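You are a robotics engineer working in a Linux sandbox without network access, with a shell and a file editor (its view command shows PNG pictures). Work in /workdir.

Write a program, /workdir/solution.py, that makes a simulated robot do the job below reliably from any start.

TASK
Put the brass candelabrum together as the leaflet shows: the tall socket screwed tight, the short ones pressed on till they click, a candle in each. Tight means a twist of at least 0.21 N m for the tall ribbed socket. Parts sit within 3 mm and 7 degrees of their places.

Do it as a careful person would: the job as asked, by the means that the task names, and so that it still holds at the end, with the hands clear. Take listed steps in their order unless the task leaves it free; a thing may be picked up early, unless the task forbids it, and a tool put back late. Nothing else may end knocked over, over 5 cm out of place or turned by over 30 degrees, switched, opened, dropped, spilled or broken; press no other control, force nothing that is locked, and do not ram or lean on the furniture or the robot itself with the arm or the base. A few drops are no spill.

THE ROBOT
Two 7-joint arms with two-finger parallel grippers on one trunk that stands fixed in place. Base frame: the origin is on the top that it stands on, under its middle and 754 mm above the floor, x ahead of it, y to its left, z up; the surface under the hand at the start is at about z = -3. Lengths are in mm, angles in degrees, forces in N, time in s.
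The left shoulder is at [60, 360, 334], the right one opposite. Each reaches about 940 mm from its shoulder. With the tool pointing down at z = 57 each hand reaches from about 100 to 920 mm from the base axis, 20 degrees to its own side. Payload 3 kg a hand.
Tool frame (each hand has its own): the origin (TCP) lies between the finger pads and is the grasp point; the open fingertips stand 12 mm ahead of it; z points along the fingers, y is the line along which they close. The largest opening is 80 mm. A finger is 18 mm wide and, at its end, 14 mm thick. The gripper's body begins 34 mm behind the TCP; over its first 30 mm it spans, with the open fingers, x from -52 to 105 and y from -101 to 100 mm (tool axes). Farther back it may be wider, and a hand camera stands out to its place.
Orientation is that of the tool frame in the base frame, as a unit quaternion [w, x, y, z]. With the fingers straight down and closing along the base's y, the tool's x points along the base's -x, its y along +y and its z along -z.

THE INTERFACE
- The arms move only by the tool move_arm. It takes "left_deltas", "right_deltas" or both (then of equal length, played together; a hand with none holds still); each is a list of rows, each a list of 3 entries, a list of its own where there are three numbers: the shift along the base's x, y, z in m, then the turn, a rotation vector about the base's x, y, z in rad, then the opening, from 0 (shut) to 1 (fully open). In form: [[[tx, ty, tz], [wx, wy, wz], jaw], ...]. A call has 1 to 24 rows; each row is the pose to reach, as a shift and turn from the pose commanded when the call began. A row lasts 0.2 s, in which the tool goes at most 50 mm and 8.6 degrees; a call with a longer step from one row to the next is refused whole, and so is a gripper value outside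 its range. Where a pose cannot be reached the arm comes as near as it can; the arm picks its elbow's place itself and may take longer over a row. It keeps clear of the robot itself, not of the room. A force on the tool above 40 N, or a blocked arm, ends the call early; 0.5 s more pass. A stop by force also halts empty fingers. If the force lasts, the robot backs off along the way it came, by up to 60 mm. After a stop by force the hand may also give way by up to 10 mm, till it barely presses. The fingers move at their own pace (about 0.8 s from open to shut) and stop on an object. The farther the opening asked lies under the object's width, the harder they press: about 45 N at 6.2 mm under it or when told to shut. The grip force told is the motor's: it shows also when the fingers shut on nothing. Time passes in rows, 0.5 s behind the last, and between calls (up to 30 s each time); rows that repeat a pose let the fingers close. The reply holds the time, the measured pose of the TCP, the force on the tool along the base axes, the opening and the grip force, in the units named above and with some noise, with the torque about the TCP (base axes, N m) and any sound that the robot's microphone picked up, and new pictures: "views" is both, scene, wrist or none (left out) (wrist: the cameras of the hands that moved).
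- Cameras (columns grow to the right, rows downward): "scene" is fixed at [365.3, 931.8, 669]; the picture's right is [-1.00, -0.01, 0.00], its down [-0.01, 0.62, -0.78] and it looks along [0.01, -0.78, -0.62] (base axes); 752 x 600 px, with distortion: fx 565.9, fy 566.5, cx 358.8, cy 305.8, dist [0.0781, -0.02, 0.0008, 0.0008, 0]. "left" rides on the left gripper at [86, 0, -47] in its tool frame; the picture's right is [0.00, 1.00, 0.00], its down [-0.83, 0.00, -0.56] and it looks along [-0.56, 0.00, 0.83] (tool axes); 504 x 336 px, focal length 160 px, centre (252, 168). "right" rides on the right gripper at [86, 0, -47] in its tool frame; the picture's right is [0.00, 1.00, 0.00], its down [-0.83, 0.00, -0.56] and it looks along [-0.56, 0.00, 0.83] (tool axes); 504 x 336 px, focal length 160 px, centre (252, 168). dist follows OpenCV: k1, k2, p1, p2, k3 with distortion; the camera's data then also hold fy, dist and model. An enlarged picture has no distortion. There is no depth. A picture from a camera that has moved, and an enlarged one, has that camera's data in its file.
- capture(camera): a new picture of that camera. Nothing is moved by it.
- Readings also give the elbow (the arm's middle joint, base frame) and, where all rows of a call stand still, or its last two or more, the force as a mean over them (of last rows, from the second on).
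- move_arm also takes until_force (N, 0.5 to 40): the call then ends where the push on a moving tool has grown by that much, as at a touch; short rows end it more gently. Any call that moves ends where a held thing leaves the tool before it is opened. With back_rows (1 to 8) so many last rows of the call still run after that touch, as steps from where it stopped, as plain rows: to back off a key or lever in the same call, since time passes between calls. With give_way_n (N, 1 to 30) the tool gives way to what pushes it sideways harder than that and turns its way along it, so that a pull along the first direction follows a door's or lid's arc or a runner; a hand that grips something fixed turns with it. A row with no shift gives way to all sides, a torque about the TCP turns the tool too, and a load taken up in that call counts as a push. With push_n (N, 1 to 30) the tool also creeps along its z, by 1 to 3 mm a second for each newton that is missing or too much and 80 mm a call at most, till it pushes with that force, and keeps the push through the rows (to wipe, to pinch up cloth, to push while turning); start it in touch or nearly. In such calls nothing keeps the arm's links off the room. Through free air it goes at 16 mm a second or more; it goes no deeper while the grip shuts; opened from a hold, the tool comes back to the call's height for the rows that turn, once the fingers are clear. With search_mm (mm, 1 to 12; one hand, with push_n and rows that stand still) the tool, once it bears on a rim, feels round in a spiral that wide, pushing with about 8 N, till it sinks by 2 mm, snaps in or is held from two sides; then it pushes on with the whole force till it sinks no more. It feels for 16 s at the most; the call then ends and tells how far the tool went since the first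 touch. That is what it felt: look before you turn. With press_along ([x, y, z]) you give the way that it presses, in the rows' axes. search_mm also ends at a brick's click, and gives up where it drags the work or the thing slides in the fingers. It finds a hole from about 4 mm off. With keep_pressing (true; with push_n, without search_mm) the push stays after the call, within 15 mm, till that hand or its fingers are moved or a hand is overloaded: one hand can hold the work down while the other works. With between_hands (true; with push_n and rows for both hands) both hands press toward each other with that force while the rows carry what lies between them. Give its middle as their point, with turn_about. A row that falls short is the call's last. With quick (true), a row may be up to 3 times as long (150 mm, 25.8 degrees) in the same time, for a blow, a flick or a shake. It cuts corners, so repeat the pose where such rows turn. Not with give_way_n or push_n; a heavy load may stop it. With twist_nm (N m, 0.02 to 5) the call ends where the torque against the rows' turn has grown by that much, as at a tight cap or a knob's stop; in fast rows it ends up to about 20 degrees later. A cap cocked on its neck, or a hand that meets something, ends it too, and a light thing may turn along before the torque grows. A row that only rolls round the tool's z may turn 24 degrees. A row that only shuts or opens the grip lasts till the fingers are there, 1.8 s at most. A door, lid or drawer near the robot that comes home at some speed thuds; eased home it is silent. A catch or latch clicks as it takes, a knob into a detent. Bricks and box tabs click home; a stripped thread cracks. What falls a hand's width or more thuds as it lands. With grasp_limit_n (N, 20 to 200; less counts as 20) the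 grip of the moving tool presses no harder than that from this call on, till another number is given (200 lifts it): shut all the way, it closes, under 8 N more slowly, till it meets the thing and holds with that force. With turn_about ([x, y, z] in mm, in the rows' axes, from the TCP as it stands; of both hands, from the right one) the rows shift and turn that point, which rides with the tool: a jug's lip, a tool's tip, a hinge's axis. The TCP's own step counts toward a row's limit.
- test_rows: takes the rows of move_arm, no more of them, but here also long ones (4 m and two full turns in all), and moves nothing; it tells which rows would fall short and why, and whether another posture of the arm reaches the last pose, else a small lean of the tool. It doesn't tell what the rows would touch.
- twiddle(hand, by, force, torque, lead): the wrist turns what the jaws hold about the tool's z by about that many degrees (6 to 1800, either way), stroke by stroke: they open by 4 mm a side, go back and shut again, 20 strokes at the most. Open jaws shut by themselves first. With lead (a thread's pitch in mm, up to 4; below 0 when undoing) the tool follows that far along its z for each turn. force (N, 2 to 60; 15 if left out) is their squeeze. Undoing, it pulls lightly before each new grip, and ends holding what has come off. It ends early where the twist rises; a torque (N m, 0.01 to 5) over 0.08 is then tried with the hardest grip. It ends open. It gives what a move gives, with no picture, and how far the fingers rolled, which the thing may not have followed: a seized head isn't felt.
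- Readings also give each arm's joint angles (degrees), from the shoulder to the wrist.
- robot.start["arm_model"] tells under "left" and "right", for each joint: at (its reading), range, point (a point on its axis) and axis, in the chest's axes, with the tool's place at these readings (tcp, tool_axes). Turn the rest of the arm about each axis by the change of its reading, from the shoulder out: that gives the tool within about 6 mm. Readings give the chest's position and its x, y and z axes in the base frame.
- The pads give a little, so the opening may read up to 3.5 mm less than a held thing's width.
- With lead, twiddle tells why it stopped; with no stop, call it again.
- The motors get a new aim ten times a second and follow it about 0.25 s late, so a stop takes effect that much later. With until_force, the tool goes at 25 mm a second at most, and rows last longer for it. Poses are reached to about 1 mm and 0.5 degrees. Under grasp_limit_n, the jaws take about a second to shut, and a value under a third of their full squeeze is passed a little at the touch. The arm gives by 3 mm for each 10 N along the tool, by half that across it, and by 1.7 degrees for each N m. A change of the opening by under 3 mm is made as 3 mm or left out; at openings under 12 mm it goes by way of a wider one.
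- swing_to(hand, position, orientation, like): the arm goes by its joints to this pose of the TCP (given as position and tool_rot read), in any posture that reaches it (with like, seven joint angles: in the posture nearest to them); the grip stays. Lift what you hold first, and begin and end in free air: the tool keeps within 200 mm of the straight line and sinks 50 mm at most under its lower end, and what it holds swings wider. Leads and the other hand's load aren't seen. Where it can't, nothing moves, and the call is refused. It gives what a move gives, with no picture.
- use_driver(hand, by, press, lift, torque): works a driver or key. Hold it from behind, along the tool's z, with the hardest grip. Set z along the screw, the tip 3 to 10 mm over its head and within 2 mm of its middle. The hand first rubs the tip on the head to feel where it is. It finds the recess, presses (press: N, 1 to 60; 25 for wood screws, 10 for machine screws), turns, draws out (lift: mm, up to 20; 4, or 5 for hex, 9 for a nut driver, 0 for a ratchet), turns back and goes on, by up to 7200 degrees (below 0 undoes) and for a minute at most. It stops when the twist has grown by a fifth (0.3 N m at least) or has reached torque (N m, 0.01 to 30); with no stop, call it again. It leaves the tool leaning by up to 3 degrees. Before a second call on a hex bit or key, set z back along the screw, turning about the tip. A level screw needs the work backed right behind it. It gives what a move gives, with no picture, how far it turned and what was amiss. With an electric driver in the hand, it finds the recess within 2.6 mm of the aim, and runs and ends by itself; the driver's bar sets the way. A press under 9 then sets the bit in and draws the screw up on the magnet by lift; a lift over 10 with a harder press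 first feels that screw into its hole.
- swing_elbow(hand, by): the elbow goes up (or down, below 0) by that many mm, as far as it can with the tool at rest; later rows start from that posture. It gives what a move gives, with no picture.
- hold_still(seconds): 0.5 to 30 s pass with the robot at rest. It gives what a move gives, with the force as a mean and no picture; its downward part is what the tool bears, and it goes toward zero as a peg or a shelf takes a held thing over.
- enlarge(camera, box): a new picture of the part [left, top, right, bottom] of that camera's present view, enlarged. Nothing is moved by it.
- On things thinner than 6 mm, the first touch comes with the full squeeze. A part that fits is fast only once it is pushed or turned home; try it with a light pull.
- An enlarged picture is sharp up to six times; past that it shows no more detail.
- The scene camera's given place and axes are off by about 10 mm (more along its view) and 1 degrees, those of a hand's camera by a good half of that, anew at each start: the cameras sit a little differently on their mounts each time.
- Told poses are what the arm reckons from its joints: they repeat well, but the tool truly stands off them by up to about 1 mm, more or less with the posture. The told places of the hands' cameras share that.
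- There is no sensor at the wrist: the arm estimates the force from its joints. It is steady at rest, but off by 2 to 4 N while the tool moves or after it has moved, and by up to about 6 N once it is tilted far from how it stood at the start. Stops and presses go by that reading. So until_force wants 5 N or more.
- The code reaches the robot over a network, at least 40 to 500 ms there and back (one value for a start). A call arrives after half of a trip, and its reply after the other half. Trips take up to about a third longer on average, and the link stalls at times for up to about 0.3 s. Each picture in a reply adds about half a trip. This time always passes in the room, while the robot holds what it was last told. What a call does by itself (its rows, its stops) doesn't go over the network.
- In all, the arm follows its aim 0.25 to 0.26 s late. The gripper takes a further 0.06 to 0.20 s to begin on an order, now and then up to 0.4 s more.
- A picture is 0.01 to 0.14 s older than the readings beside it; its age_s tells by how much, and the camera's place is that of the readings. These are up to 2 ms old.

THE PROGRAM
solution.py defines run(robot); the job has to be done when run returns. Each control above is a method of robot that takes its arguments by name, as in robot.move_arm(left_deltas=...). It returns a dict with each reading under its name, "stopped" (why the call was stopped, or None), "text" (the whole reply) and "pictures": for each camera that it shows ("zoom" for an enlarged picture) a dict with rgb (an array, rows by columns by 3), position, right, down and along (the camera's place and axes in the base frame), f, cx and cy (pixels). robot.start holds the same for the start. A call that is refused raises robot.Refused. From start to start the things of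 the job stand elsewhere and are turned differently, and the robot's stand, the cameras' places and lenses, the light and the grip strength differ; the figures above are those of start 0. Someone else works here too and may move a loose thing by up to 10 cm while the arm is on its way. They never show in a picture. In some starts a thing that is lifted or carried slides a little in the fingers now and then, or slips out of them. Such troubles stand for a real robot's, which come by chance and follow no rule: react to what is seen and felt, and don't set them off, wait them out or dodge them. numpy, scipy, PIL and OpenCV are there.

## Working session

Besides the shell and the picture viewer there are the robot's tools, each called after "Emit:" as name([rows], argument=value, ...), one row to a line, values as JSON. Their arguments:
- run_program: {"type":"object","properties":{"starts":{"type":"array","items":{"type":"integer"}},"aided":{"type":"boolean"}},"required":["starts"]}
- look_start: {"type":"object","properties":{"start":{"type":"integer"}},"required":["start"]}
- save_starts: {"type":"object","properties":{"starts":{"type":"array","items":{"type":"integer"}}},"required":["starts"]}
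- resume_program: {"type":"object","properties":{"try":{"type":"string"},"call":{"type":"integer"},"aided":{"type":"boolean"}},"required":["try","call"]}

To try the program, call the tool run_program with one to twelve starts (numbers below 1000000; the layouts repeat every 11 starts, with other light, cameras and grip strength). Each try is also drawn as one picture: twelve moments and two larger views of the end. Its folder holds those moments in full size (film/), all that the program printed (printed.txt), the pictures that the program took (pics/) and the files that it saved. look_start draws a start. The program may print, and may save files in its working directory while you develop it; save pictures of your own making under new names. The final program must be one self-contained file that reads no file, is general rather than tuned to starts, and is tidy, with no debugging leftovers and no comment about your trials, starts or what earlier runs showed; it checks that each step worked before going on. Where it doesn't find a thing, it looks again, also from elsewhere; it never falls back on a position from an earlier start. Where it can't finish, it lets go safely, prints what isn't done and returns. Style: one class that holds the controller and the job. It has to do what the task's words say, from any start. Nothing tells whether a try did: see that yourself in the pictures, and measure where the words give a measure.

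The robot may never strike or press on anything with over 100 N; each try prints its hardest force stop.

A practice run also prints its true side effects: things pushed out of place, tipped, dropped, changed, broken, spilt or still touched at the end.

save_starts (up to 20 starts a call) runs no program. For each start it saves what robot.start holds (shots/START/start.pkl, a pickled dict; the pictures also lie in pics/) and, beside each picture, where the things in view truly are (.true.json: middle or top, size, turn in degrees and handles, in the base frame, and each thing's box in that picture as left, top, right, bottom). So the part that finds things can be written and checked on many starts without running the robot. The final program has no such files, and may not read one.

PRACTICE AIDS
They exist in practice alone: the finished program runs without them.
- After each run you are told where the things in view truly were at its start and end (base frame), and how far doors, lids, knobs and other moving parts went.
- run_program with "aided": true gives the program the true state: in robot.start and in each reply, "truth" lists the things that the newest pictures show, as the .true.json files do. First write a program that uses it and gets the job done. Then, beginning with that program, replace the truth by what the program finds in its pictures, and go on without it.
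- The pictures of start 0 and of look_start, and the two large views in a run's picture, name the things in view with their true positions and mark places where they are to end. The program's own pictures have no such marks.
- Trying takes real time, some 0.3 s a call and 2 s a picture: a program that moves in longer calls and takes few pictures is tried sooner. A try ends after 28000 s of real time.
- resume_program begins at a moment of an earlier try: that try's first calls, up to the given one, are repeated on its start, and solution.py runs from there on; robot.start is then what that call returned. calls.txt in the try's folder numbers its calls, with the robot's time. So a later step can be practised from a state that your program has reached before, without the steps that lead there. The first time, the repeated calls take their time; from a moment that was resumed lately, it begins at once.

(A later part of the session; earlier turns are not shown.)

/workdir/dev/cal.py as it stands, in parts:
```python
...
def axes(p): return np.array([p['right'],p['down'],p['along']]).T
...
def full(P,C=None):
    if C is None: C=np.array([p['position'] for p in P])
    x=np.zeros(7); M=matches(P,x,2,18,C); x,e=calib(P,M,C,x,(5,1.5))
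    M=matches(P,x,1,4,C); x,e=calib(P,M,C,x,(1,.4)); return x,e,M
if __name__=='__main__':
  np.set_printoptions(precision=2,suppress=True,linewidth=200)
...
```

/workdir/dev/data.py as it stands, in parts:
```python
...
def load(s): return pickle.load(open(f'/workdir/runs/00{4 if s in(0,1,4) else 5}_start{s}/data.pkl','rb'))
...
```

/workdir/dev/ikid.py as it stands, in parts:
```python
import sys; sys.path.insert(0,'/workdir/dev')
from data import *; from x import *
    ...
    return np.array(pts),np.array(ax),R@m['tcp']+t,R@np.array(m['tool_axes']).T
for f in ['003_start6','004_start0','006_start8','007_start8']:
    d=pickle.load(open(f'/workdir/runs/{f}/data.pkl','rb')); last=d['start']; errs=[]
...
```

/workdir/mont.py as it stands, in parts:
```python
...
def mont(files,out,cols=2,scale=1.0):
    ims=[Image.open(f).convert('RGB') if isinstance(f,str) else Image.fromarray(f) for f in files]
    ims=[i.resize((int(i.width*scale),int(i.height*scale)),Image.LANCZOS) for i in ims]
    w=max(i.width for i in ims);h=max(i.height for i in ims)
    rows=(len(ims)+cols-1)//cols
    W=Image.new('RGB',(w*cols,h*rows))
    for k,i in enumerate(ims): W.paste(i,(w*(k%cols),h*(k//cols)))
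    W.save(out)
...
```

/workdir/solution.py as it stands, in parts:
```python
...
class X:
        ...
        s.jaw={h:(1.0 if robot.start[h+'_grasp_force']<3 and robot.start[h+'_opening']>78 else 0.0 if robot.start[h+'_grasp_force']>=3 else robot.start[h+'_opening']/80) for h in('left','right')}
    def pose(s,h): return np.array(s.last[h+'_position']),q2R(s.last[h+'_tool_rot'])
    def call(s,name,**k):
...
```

```bash
cd /workdir; R=$(ls -d runs/* | tail -1); sed 's/ F \[.* q / q /' $R/log.txt | cut -c1-420
```

```text
 1 t1.0 [524.7 363.4 380.6] err [-0.1  0.3  0.6] [0. 0. 0.] q [-1.2, -16.3, 0.7, 129.1, 0.2, 67.2, -0.7] rt0.7
[0, -20, 0, 125, 0, 75, 0] 2 t2.0 [509.6 360.3 433.3] err [-0.16  0.22  0.72] [ 0.   -0.11 -0.12] q [-1.1, -20.1, 0.9, 125.0, 0.3, 75.0, -0.4] rt0.7
[30, -20, -30, 125, -10, 75, 0] 3 t3.7 [515.7 392.4 408.3] err [ 0.25  0.14 -0.61] [-0.02 -0.18 -0.07] q [28.1, -19.7, -28.4, 125.2, -9.4, 74.7, -0.6] rt1.2
refused it found no way there; nothing moved
[45, -10, 0, 130, 0, 60, -120] 3 t3.7 [515.7 392.4 408.3] err [110.43 377.58  76.21] [  2.86   0.72 160.39] q [28.1, -19.7, -28.4, 125.2, -9.4, 74.7, -0.6] rt1.2
[-10, -10, 0, 140, 40, 90, 60] 4 t6.2 [416.9 288.4 297.7] err [-0.13  0.48 -0.2 ] [-0.08  0.26  0.08] q [-8.7, -9.8, -1.4, 139.9, 39.9, 90.1, 60.2] rt1.7
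[-10, -10, 0, 140, 40, 90, 62] 5 t7.1 [416.9 288.5 298. ] err [-0.13  0.58  0.1 ] [-0.04 -0.   -0.08] q [-8.8, -10.0, -1.3, 140.0, 39.8, 90.0, 62.0] rt0.9
[-60, -40, 70, 150, 50, 60, 0] 6 t9.9 [450.1 287.4 217.1] err [-0.06  0.18 -0.06] [-0.27 -0.17 -0.18] q [-58.0, -36.9, 68.2, 150.4, 47.5, 57.7, 1.5] rt2.0
zero row 7 t10.9 [450.1 287.2 217.4] err [-0.06 -0.02  0.24] [-0.16 -0.14 -0.07] q [-57.9, -36.9, 68.2, 150.4, 47.5, 57.7, 1.6] rt0.8
   >> swing_elbow {'left hand out of reach, approached as far as the arm can': 'row 1'}
elbow 8 t13.1 [450.1 287.4 217.3] err [-0.06  0.18  0.14] [-0.16 -0.14 -0.07] q [-2.2, -15.2, 11.9, 153.7, 11.5, 42.8, 28.1] rt1.4
 9 t15.1 [349.7 100.  299.9] err [-0.3  0.  -0.1] [ 0.   -0.11  0.11] q [15.3, -28.5, 25.7, 149.6, 14.2, 57.2, 30.7] rt1.7
[[-0.2, 0.3, -0.2], [-0.2, -0.6, -0.3], [-0.2, 0.4, 0.9], [0.8, -0.4, -1.0], [-0.0, -0.1, 0.5]]
[[-0.7, 0.5, 0.3], [0.4, -0.2, 0.1], [0.2, -0.1, 0.0], [0.2, -0.1, 0.0], [0.2, -0.1, 0.0]]
[[0.1, -0.6, -0.2], [-0.4, 0.5, 1.0], [-0.3, 0.5, -0.7], [0.9, -0.1, 0.3], [-0.1, -0.5, 0.5]]
[[-0.5, 0.2, 0.5], [-0.5, 0.4, 0.3], [0.9, -0.6, -0.7], [-0.2, 0.3, 0.3], [-0.1, 0.3, 0.2]]
[[-0.7, 0.2, 1.0], [0.4, 0.6, -0.6], [0.8, -0.3, -0.5], [-0.8, 0.4, 0.3], [0.5, -0.5, 0.5]]
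```

View /workdir/v/a.png

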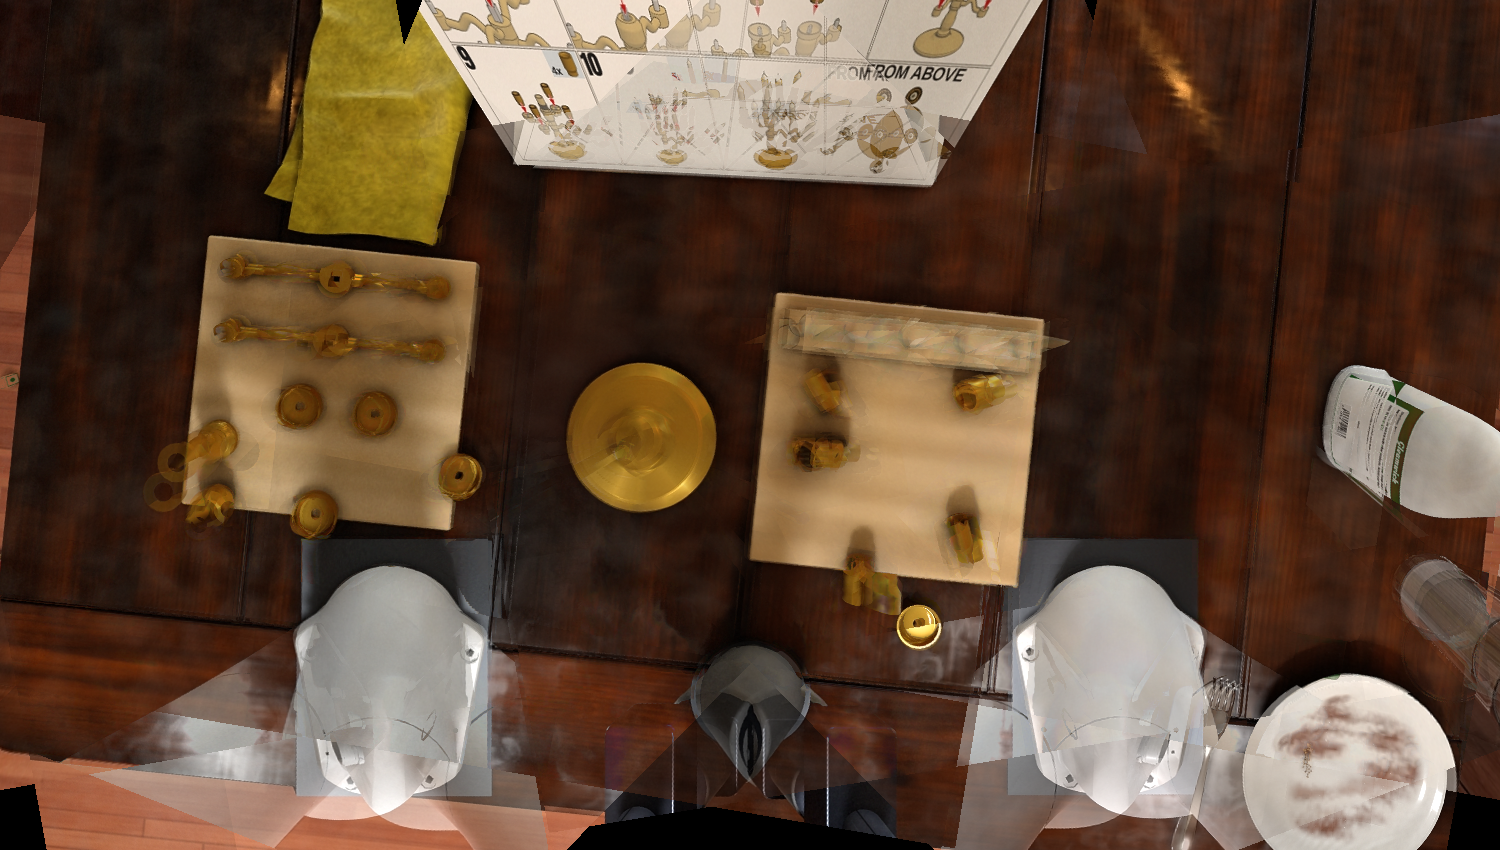

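```bash
cd /workdir
mkdir -p src; cat > src/a_head.py <<'E'
"""Puts the brass candelabrum together with two arms and their hand cameras.

Lengths are in mm, angles in degrees, forces in N; poses are 4 x 4 matrices in the base frame.
"""
from functools import lru_cache
from itertools import product
from types import SimpleNamespace as Record

import cv2
import numpy as np
from scipy import ndimage
from scipy.spatial.transform import Rotation

cv2.setNumThreads(1)

# ---------------------------------------------------------------------------------- geometry

X, Y, Z = np.eye(3)


def unit(v):
    return v / np.maximum(np.linalg.norm(v, axis=-1, keepdims=True), 1e-9)


def frame(place=(0, 0, 0), axes=np.eye(3)):
    pose = np.eye(4)
    pose[:3, :3], pose[:3, 3] = axes, place
    return pose


def turn(axis, angle):
    return frame(axes=Rotation.from_rotvec(np.radians(angle) * axis).as_matrix())


def inverse(pose):
    return np.linalg.inv(pose)


def carry(pose, points):
    return points @ pose[:3, :3].T + pose[:3, 3]


def shifted(pose, by):
    return frame(by) @ pose


def nudged(pose, twist):
    """The pose after a shift and a turn (rotation vector) about its own origin, in base axes."""
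    return frame(pose[:3, 3] + twist[:3], Rotation.from_rotvec(twist[3:]).as_matrix() @ pose[:3, :3])


def twist_between(a, b):
    return np.r_[b[:3, 3] - a[:3, 3], Rotation.from_matrix(b[:3, :3] @ a[:3, :3].T).as_rotvec()]


def angle_between(a, b):
    return np.degrees(np.arccos(np.clip(np.sum(unit(a) * unit(b), -1), -1, 1)))


def heading(v):
    return np.degrees(np.arctan2(v[1], v[0]))


def spaced(a, b, step):
    """Points from a to b, each in the middle of a piece at most step long."""
    count = max(1, int(np.ceil(np.linalg.norm(np.subtract(b, a)) / step)))
    return a + np.outer((np.arange(count) + 0.5) / count, np.subtract(b, a))


E
cat > src/b_shapes.py <<'E'
# ------------------------------------------------------------------------------------ shapes
# A thing's own frame stands in the middle of its underside, with z up.


def box(low, high, pose=np.eye(4)):
    low, high = np.array(low, float), np.array(high, float)
    return pose @ frame((low + high) / 2), np.abs(high - low) / 2


def shape(*profiles, at=None, boxes=(), rods=(), lines=()):
    """Turned bodies (radius, height pairs, standing at x = at), boxes, round rods and drawn lines."""
    lathes = [(x * X, tuple(profile)) for x, profile in zip(at or [0] * len(profiles), profiles)]
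    extremes = [o + (s * r, s * r, z) for o, profile in lathes for r, z in profile for s in (-1, 1)]
    extremes += [carry(pose, half * s) for pose, half in boxes for s in product((-1, 1), repeat=3)]
    low, high = np.min(extremes, 0), np.max(extremes, 0)
    return Record(lathes=lathes, boxes=boxes, rods=rods, lines=lines, middle=(low + high) / 2,
                  half=(high - low) / 2, height=high[2], radius=high[1])


TUBE = np.array([(16, 0, 8), (27, 0, 8.5), (41, 0, 21), (48, 0, 23.3), (55, 0, 21), (70, 0, 8.5), (88, 0, 8)])
SQUARE_HOLE = np.array([(5.3, 5.3, 16), (-5.3, 5.3, 16), (-5.3, -5.3, 16), (5.3, -5.3, 16)])
BOSS = [(0, 0), (12, 0), (12, 16), (4, 16), (4, 27.5), (2.6, 29.5), (0, 29.5)]
SHAPES = {
    "foot": shape([(0, 0), (75, 0), (75, 3), (63, 9), (32, 17), (22, 30), (0, 30)],
                  [(0, 151), (5, 151), (4, 160), (4, 173), (3, 175), (0, 175)],
                  boxes=[box((-5, -5, 30), (5, 5, 151))]),
    "column": shape([(7.7, 0), (18.7, 0), (18.7, 4.5), (12.5, 9), (17.5, 21), (17.5, 35), (11, 61), (16, 66),
                     (16, 70), (7.7, 70), (7.7, 0)]),
    "arm": shape([(5.3, 0), (16, 0), (16, 16), (5.3, 16)], BOSS, BOSS, at=(0, -100, 100),
                 rods=[(a * (s, 1, 1), b * (s, 1, 1), 4.5) for a, b in zip(TUBE, TUBE[1:]) for s in (-1, 1)],
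                 lines=list(zip(SQUARE_HOLE, np.roll(SQUARE_HOLE, 1, 0)))),
    "ball": shape([(7.7, 0), (12, 0), (18, 7), (18, 23), (12, 30), (7.7, 30), (7.7, 0)]),
    "pan": shape([(4.4, 0), (21.5, 0), (21.5, 9), (19, 9), (19, 3), (4.4, 3), (4.4, 0)]),
    "tall socket": shape([(0, 12), (4, 12), (4, 0), (11, 0), (11, 8), (15, 14), (16.5, 14), (16.5, 29), (15, 29), (15, 56),
                          (12.5, 56), (11, 52), (11, 34), (0, 34)]),
    "short socket": shape([(0, 12), (4, 12), (4, 0), (11, 0), (11, 8), (15, 14), (15, 40), (12.5, 40), (11, 36), (11, 18),
                           (0, 18)]),
    "candle": shape([(0, 0), (10.5, 0), (10.5, 88), (2.5, 100), (0, 100)]),
    "tray": shape(boxes=[box((-135, -135, 0), (135, 135, 10))]),
    "rack": shape(boxes=[box((-125, -20, 0), (125, 20, 20))]),
    "leaflet": shape(boxes=[box((0, -210, 0), (2, 210, 297), turn(Y, 35))]),
}


@lru_cache(None)
def distance_table(profile):
    """Signed distances to a profile, in cells of 0.25 mm that begin 60 mm under the origin."""
    points = np.array(profile, float)
    solid = np.zeros((int(points[:, 1].max() + 120) * 4, int(points[:, 0].max() + 60) * 4), np.uint8)
    cv2.fillPoly(solid, [np.round((points + (0, 60)) * 4).astype(np.int32)], 1)
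    outside, inside = (cv2.distanceTransform(m, cv2.DIST_L2, cv2.DIST_MASK_PRECISE) for m in (1 - solid, solid))
    return (outside - np.maximum(inside - 1, 0)) / 4


def rod_distance(points, a, b):
    along = np.clip((points - a) @ (b - a) / max((b - a) @ (b - a), 1e-9), 0, 1)
    return np.linalg.norm(points - a - along[..., None] * (b - a), axis=-1)


def distance(form, points):
    """Signed distance from points (in its own frame) to a shape."""
    nearest = np.full(points.shape[:-1], np.inf)
    for origin, profile in form.lathes:
        table, p = distance_table(profile), points - origin
        column = np.minimum(np.hypot(p[..., 0], p[..., 1]) * 4 + 0.5, table.shape[1] - 1).astype(int)
        row = np.clip((p[..., 2] + 60) * 4 + 0.5, 0, table.shape[0] - 1).astype(int)
        nearest = np.minimum(nearest, table[row, column])
    for pose, half in form.boxes:
        out = np.abs((points - pose[:3, 3]) @ pose[:3, :3]) - half
        nearest = np.minimum(nearest, np.linalg.norm(np.maximum(out, 0), axis=-1) + np.minimum(out.max(-1), 0))
    for a, b, radius in form.rods:
        nearest = np.minimum(nearest, rod_distance(points, a, b) - radius)
    return nearest


def lathe_edges(profile, eye, step):
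    """Rims and outlines that a turned body may show to an eye, as runs of (points, tangents)."""
    corners = np.array(profile, float)
    along = unit(np.diff(corners, axis=0))
    normals = along[:, ::-1] * (1, -1)
    away, bearing = max(np.hypot(eye[0], eye[1]), 1e-6), np.arctan2(eye[1], eye[0])
    for i, ((r, z), normal) in enumerate(zip(corners, normals)):
        if i or profile[0] == profile[-1]:
            angles = np.linspace(-np.pi, np.pi, max(10, int(2 * np.pi * r / step)), endpoint=False)
            before, after = (n[0] * (away * np.cos(angles) - r) + n[1] * (eye[2] - z) > 0
                             for n in (normals[i - 1], normal))
            sharp, convex = normals[i - 1] @ normal < 0.77, along[i - 1] @ normal > 0
            if convex:
                angles = angles[before | after if sharp else before ^ after] + bearing
                c, s = np.cos(angles), np.sin(angles)
                yield np.c_[r * c, r * s, z + 0 * c], np.c_[-s, c, 0 * c]
        if normal[0] > 0.05:
            cosine = (r - normal[1] * (eye[2] - z) / normal[0]) / away
            for side in (-1, 1) if abs(cosine) < 1 else ():
                angle = bearing + side * np.arccos(cosine)
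                plane = np.array([(np.cos(angle), np.sin(angle), 0), Z])
                yield straight_edge(corners[i] @ plane, corners[i + 1] @ plane, step)


def straight_edge(a, b, step):
    points = spaced(a, b, step)
    return points, np.tile(unit(np.subtract(b, a)), (len(points), 1))


def edges(form, eye, step):
    """Points and tangents of all edges of a shape for an eye, hidden or not, in the shape's frame."""
    runs = [(p + origin, t) for origin, profile in form.lathes for p, t in lathe_edges(profile, eye - origin, step)]
    runs += [straight_edge(a, b, step) for a, b in form.lines]
    for a, b, radius in form.rods:
        aside = radius * unit(np.cross(b - a, eye - a))
        runs += [straight_edge(a + s * aside, b + s * aside, step) for s in (-1, 1)]
    for (pose, half), axis, signs in product(form.boxes, range(3), product((-1, 1), repeat=2)):
        ends = [carry(pose, half * np.roll((s, *signs), axis)) for s in (-1, 1)]
        if np.max((eye - ends[0]) @ pose[:3, :3] * np.roll((0, *signs), axis)) > 0:
            runs.append(straight_edge(*ends, step))
    return tuple(np.concatenate(part) for part in zip(*runs))


def thing(kind, pose):
    return Record(kind=kind, form=SHAPES[kind], pose=pose, score=0.0)


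def middle(item):
    return carry(item.pose, item.form.middle)


def hidden(points, eye, things):
    """Which of the points have one of the things between them and the eye."""
    covered = np.zeros(len(points), bool)
    rays, lengths = unit(eye - points), np.linalg.norm(eye - points, axis=1)
    for item in things:
        start = (points - item.pose[:3, 3]) @ item.pose[:3, :3]
        way = rays @ item.pose[:3, :3] + 1e-9
        low, high = ((item.form.middle + s * item.form.half - start) / way for s in (-1, 1))
        near = np.maximum(np.minimum(low, high).max(1), 1.0)
        far = np.minimum(np.maximum(low, high).min(1), lengths)
        test = np.flatnonzero((far > near) & ~covered)
        if len(test):
            steps = np.linspace(near[test], far[test], 28, axis=1)
            covered[test] = distance(item.form, start[test, None] + steps[..., None] * way[test, None]).min(1) < -0.3
    return covered


E
cat > src/c_vision.py <<'E'
# ------------------------------------------------------------------------------------ vision
# A view is a picture with its camera's pose, its lens and the hand that stands in its way.

OPPONENT = np.array([(0.35, 0, 1), (0.45, 0.8, -1), (0.2, -0.8, 0)], np.float32)
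SAMPLES = np.linspace(-1, 1, 33)


def project(view, points):
    """Column and row of each point, and whether it falls into the picture."""
    local = (points - view.pose[:3, 3]) @ view.pose[:3, :3]
    scale = view.f / np.maximum(local[..., 2], 1.0)
    u, v = view.cx - 0.5 + local[..., 0] * scale, view.cy - 0.5 + local[..., 1] * scale
    rows, columns = view.rgb.shape[:2]
    return u, v, (local[..., 2] > 20) & (u > 1) & (u < columns - 2) & (v > 1) & (v < rows - 2)


def colours(view, points):
    u, v, _ = project(view, points)
    maps = (m.reshape(len(m), -1).astype(np.float32) for m in (u, v))
    found = cv2.remap(view.rgb, *maps, cv2.INTER_LINEAR, borderMode=cv2.BORDER_REPLICATE)
    return found.reshape(points.shape).astype(np.float32)


def scan_edges(item, view, others, reach, within=None):
    """Looks across each visible edge of a thing for steps in the picture, up to reach mm either way.

    Gives the edge points, their normals and pixel sizes, and the offsets and strengths of the steps.
    """
    eye = view.pose[:3, 3]
    focus = middle(item) if within is None else within[0]
    size = np.linalg.norm(item.form.half) if within is None else within[1]
    step = max(3.5 * np.linalg.norm(focus - eye) / view.f, min(size / 22, 2.5))
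    points, tangents = edges(item.form, carry(inverse(item.pose), eye), step)
    points, tangents = carry(item.pose, points), tangents @ item.pose[:3, :3].T
    keep = project(view, points)[2]
    if within is not None:
        keep &= np.linalg.norm(points - within[0], axis=1) < within[1]
    points, tangents = points[keep], tangents[keep]
    keep = ~hidden(points, eye, [item] + [o for o in list(others) + view.blinds if o is not item])
    points, tangents = points[keep], tangents[keep]
    if len(points) < 6:
        return None
    normals = unit(np.cross(points - eye, tangents))
    pixel = (points - eye) @ view.pose[:3, 2] / view.f
    offsets = np.maximum(1.15 * reach, 9 * pixel)[:, None] * SAMPLES
    across = points[:, None] + offsets[..., None] * normals[:, None]
    slide = (1.5 * pixel[:, None] * tangents)[:, None]
    shades = sum(colours(view, across + k * slide) for k in (-1, 0, 1)) @ OPPONENT / 3
    change = np.linalg.norm(shades[:, 4:] + shades[:, 3:-1] - shades[:, 1:-3] - shades[:, :-4], axis=2) / 2
    faint = np.hypot(0.04 * (shades[..., 0].mean(1, keepdims=True) + 15), 3 * np.percentile(change, 20))
    left, here, right = change[:, :-2], change[:, 1:-1], change[:, 2:]
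    strength = np.where((here >= left) & (here > right), here ** 3 / (here ** 3 + faint ** 3), 0)
    fraction = np.clip((right - left) / np.maximum(2 * (2 * here - left - right), 1e-6), -0.5, 0.5)
    places = offsets[:, 3:-3] + fraction * (offsets[:, 1:2] - offsets[:, :1])
    best = np.argsort(-strength, axis=1)[:, :4]
    return Record(points=points, normals=normals, pixel=pixel, places=np.take_along_axis(places, best, 1),
                  strength=np.take_along_axis(strength, best, 1))


def joined(scans):
    return Record(**{key: np.concatenate([vars(scan)[key] for scan in scans]) for key in vars(scans[0])})


def slopes(scan, origin):
    """How far each edge point moves along its normal for a twist about origin."""
    return np.c_[scan.normals, np.cross(scan.points - origin, scan.normals)]


def support(scan, moved=0.0, width=None):
    """For each edge point, how well a step in the picture bears it out (0 to 1)."""
    width = np.hypot(0.8 * scan.pixel, 0.25)[:, None] if width is None else width
    miss = (scan.places - np.asarray(moved)[..., None]) / width
    return (scan.strength * np.exp(-miss ** 2 / 2)).max(-1)


def settle(scan, jacobian, spread, change, drift, widths):
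    """The change of the unknowns that lays the edges on the steps; drift + change is held within spread."""
    for width in widths:
        blur = np.hypot(np.hypot(0.7 * scan.pixel, 0.15), width)[:, None]
        miss = scan.places - (jacobian @ change)[:, None]
        weights = scan.strength * np.exp(-(miss / blur) ** 2 / 2)
        weights /= (weights.sum(1, keepdims=True) + 0.15) * 4 * blur ** 2
        scaled = jacobian * spread
        normal = (scaled.T * weights.sum(1)) @ scaled + np.eye(len(spread))
        change = spread * np.linalg.solve(normal, scaled.T @ (weights * scan.places).sum(1) - drift / spread)
    return change


def fit(group, views, others=(), reach=(3.0, 1.0), shift=(5, 5, 5), tilt=(0, 0, 0), within=None):
    """Moves a group of things as one, so that its edges lie on those in the views.

    shift (mm) and tilt (degrees) are how far off it may be along and about the base axes.
    Returns the share of its edges that the pictures bear out.
    """
    spread = np.maximum(np.r_[shift, np.radians(tilt)], 1e-6)
    drift, score = np.zeros(6), 0.0
    for far in reach:
        scans = [scan_edges(item, view, list(others) + list(group), far, within) for item in group for view in views]
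        scans = [scan for scan in scans if scan]
        if not scans:
            return 0.0
        scan, origin = joined(scans), middle(group[0]) if within is None else within[0]
        jacobian, change = slopes(scan, origin), np.zeros(6)
        if far == reach[0] and len(reach) > 1:
            grid = np.array(list(product(*(np.linspace(-1, 1, 7 if s > far / 4 else 1, endpoint=True) * (s > far / 4)
                                           * min(0.75 * far, 2 * s) for s in shift))))
            some = Record(**{key: value[::1 + len(jacobian) // 250] for key, value in vars(scan).items()})
            change[:3] = grid[np.argmax(support(some, grid @ some.normals.T, far / 6).mean(1)
                                        - 0.01 * np.sum((grid / spread[:3]) ** 2, axis=1))]
        change = settle(scan, jacobian, spread, change, drift, far * np.array([0.3, 0.25, 0.2, 0.15, 0.1, 0.05, 0]))
        motion = nudged(frame(origin), change) @ frame(-origin)
        for item in group:
            item.pose = motion @ item.pose
        drift += change
        score = support(scan, jacobian @ change).mean()
    return score


E
cat > build.py <<'E'
import glob,sys
s=''.join(open(f).read() for f in sorted(glob.glob('/workdir/src/[a-y]_*.py'))).rstrip()+'\n'
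open('/workdir/dev/sol.py','w').write(s)
for extra in sys.argv[1:]: s+='\n\n'+open(extra).read()
open('/workdir/solution.py','w').write(s)
E
cat > dev/meas.py <<'E'
import sys; sys.path.insert(0,'/workdir/dev'); sys.path.insert(0,'/workdir')
import pickle, mont
from sol import *
import sol
np.set_printoptions(precision=2,suppress=True,linewidth=200)
CAL={'left':np.array([-1.68,-0.63,0.31,2.93,0.75,-0.32]),'right':np.array([-1.65,-0.6,1.0,0.6,-1.0,2.2])}
def mk(p,cal=None):
    x=(cal or CAL)[p['hand']]; A=np.array([p['right'],p['down'],p['along']]).T
    return Record(rgb=cv2.GaussianBlur(p['rgb'],(0,0),.8),f=p['f'],cx=p['cx'],cy=p['cy'],pose=frame(p['position']+A@x[:3],A@Rotation.from_rotvec(x[3:6]/300).as_matrix()),blinds=[],raw=p)
def draw(view,group,others=(),scale=1,crop=None):
    im=cv2.resize(np.clip(view.rgb*1.4,0,255).astype(np.uint8),None,fx=scale,fy=scale,interpolation=cv2.INTER_CUBIC)
    for it in group:
        s=scan_edges(it,view,list(others)+list(group),1.0)
        if not s: continue
        u,v,_=project(view,s.points); g=support(s)
        for a,b,c in zip(u,v,g): cv2.circle(im,(int(((a+.5)*scale-.5)*16),int(((b+.5)*scale-.5)*16)),14,(0,255,0) if c>.4 else (255,0,255),-1,cv2.LINE_AA,4)
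    return im
def run(n): return pickle.load(open(f'/workdir/runs/{n}/data.pkl','rb'))
def refine(item,views,others=(),tilt=(2,2,0),within=None,rounds=4):
    """optimise the profile vertices together with the pose"""
    for k in range(rounds):
        sc=fit([item],views,others,reach=(2.5,1.2),tilt=tilt,within=within)
        f=item.form; scan=joined([s for s in(scan_edges(item,v,others,2.0,within) for v in views) if s])
        L=carry(inverse(item.pose),scan.points); N=scan.normals@item.pose[:3,:3]
        profs=list(dict.fromkeys(p for _,p in f.lathes)); keys=[(j,a,v) for j,p in enumerate(profs) for a in(0,1) for v in sorted({c[a] for c in p}) if v!=0]
        Jp=np.zeros((len(L),len(keys)))
        for o,p in f.lathes:
            j=profs.index(p); q=L-o; r=np.hypot(q[:,0],q[:,1]); rz=np.c_[r,q[:,2]]; n=np.c_[(N[:,:2]*q[:,:2]).sum(1)/np.maximum(r,1e-6),N[:,2]]; done=np.zeros(len(L),bool)
            for a,b in zip(np.array(p,float),np.array(p[1:],float)):
                t=np.clip((rz-a)@(b-a)/((b-a)@(b-a)),0,1); on=(np.linalg.norm(rz-a-t[:,None]*(b-a),axis=1)<1e-3)&~done; done|=on
                for c,w in((a,1-t),(b,t)):
                    for ax in(0,1):
                        if c[ax]!=0: Jp[on,keys.index((j,ax,c[ax]))]+=(w*n[:,ax])[on]
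        J=np.c_[slopes(scan,item.pose[:3,3]),Jp]; spread=np.r_[3,3,3,np.radians(tilt)+1e-6,np.full(len(keys),1.0)]
        ch=settle(scan,J,spread,np.zeros(len(spread)),np.zeros(len(spread)),[.8,.6,.5,.4,.3,.2,.1,0,0] if k<2 else [.2,.1,0,0])
        item.pose=nudged(item.pose,ch[:6]); D=dict(zip(keys,ch[6:]))
        new=[[tuple(round(float(c[a]+D.get((profs.index(p),a,c[a]),0)),2) for a in(0,1)) for c in p] for o,p in f.lathes]
        item.form=shape(*new,at=[o[0] for o,_ in f.lathes],boxes=f.boxes,rods=f.rods,lines=f.lines)
    print(item.kind,'%.2f'%sc,item.pose[:3,3],item.pose[:3,2],'yaw %.1f'%heading(item.pose[:3,0]),list(dict.fromkeys(tuple(n) for n in new)))
def lying(kind,c,yaw): return thing(kind,frame(c)@turn(Z,yaw)@turn(Y,90)@frame(-SHAPES[kind].middle))
if __name__=='__main__':
    d=run('006_start8'); V=[mk(p) for p in d['pics']]; tag=lambda *t:[v for v in V if v.raw['tag'] in t]
    ims=[]
    t=lying('tall socket',(253,-68,25),89); refine(t,tag('tall')); ims+=[draw(v,[t]) for v in tag('tall')[:2]]
    t=lying('short socket',(310,-72,24),32); refine(t,tag('short'),tilt=(3,3,3)); ims+=[draw(v,[t]) for v in tag('short')[1:3]]
    t=thing('candle',frame((371,-52,8.8))); rack=thing('rack',frame((360,-156,8.8))@turn(Z,-96)); refine(t,tag('candle'),[rack]); ims+=[draw(v,[t,rack]) for v in tag('candle')[1:2]]
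    t=thing('foot',frame((263,109,-1.2))@turn(Z,-109)); refine(t,tag('foot','stem'),tilt=(0,0,3)); ims+=[draw(v,[t]) for v in tag('foot','stem')[2:4]]
    c=thing('column',frame((262,530,8.8))); refine(c,tag('column')); ims+=[draw(v,[c]) for v in tag('column')[1:2]]
    t=thing('ball',frame((202,529,8.8))); refine(t,tag('ball'),[c]); ims+=[draw(v,[t],[c]) for v in tag('ball')[:2]]
    t=thing('pan',frame((295,449,8.8))); refine(t,tag('pan'),[c]); ims+=[draw(v,[t]) for v in tag('pan')[1:2]]
    t=thing('arm',frame((360,417,8.8))@turn(Z,-96)); refine(t,tag('arm','peg'),tilt=(1,1,2)); ims+=[draw(v,[t]) for v in tag('arm')[1:2]]
    mont.mont(ims,'/workdir/v/a.png',3)
E
python3 build.py; time python3 dev/meas.py
```

```text
tall socket 0.61 [251.93 -96.2   25.58] [ 0.01  1.   -0.01] yaw -178.0 [((0.0, 12.0), (3.38, 12.0), (3.38, 0.0), (10.93, 0.0), (10.93, 8.22), (14.88, 14.02), (16.44, 14.02), (16.44, 29.98), (14.88, 29.98), (14.88, 56.09), (12.5, 56.09), (10.93, 52.0), (10.93, 34.0), (0.0, 34.0))]
short socket 0.87 [291.94 -82.85  23.56] [ 0.87  0.5  -0.  ] yaw -83.7 [((0.0, 12.0), (4.27, 12.0), (4.27, 0.0), (11.95, 0.0), (11.95, 7.96), (14.92, 13.95), (14.92, 39.98), (12.11, 39.98), (11.95, 36.0), (11.95, 18.0), (0.0, 18.0))]
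candle 0.90 [370.19 -52.84   8.38] [0. 0. 1.] yaw -0.0 [((0.0, 0.0), (10.32, 0.0), (10.32, 88.05), (3.0, 99.96), (0.0, 99.96))]
foot 0.85 [262.86 108.99  -2.41] [ 0. -0.  1.] yaw -109.0 [((0.0, 0.0), (74.28, 0.0), (74.28, 10.43), (63.0, 9.0), (32.0, 17.0), (21.9, 31.46), (0.0, 31.46)), ((0.0, 150.3), (5.05, 150.3), (3.9, 158.83), (3.9, 173.94), (3.03, 175.69), (0.0, 175.69))]
column 0.77 [262.04 530.74   9.53] [ 0. -0.  1.] yaw 0.0 [((7.63, 0.0), (18.82, 0.0), (18.82, 5.39), (12.82, 8.9), (17.38, 23.38), (17.38, 34.99), (10.85, 60.73), (16.0, 65.44), (16.0, 70.66), (7.63, 70.66), (7.63, 0.0))]
ball 0.86 [201.6  529.96   9.55] [ 0. -0.  1.] yaw -0.0 [((7.63, 0.0), (13.05, 0.0), (18.36, 7.64), (18.36, 23.21), (13.05, 30.58), (7.63, 30.58), (7.63, 0.0))]
pan 0.84 [295.09 448.81  10.42] [ 0. -0.  1.] yaw 0.0 [((4.46, 0.0), (22.02, 0.0), (22.02, 8.33), (19.92, 8.33), (19.92, 2.29), (4.46, 2.29), (4.46, 0.0))]
arm 0.69 [360.23 417.06   9.88] [0.01 0.01 1.  ] yaw -95.7 [((5.18, 0.0), (16.0, 0.0), (16.0, 15.92), (5.18, 15.92)), ((0.0, 0.0), (11.7, 0.0), (11.7, 16.43), (3.89, 16.43), (3.89, 27.28), (2.85, 29.81), (0.0, 29.81))]
real	0m2.559s
user	0m2.558s
sys	0m0.132s
```

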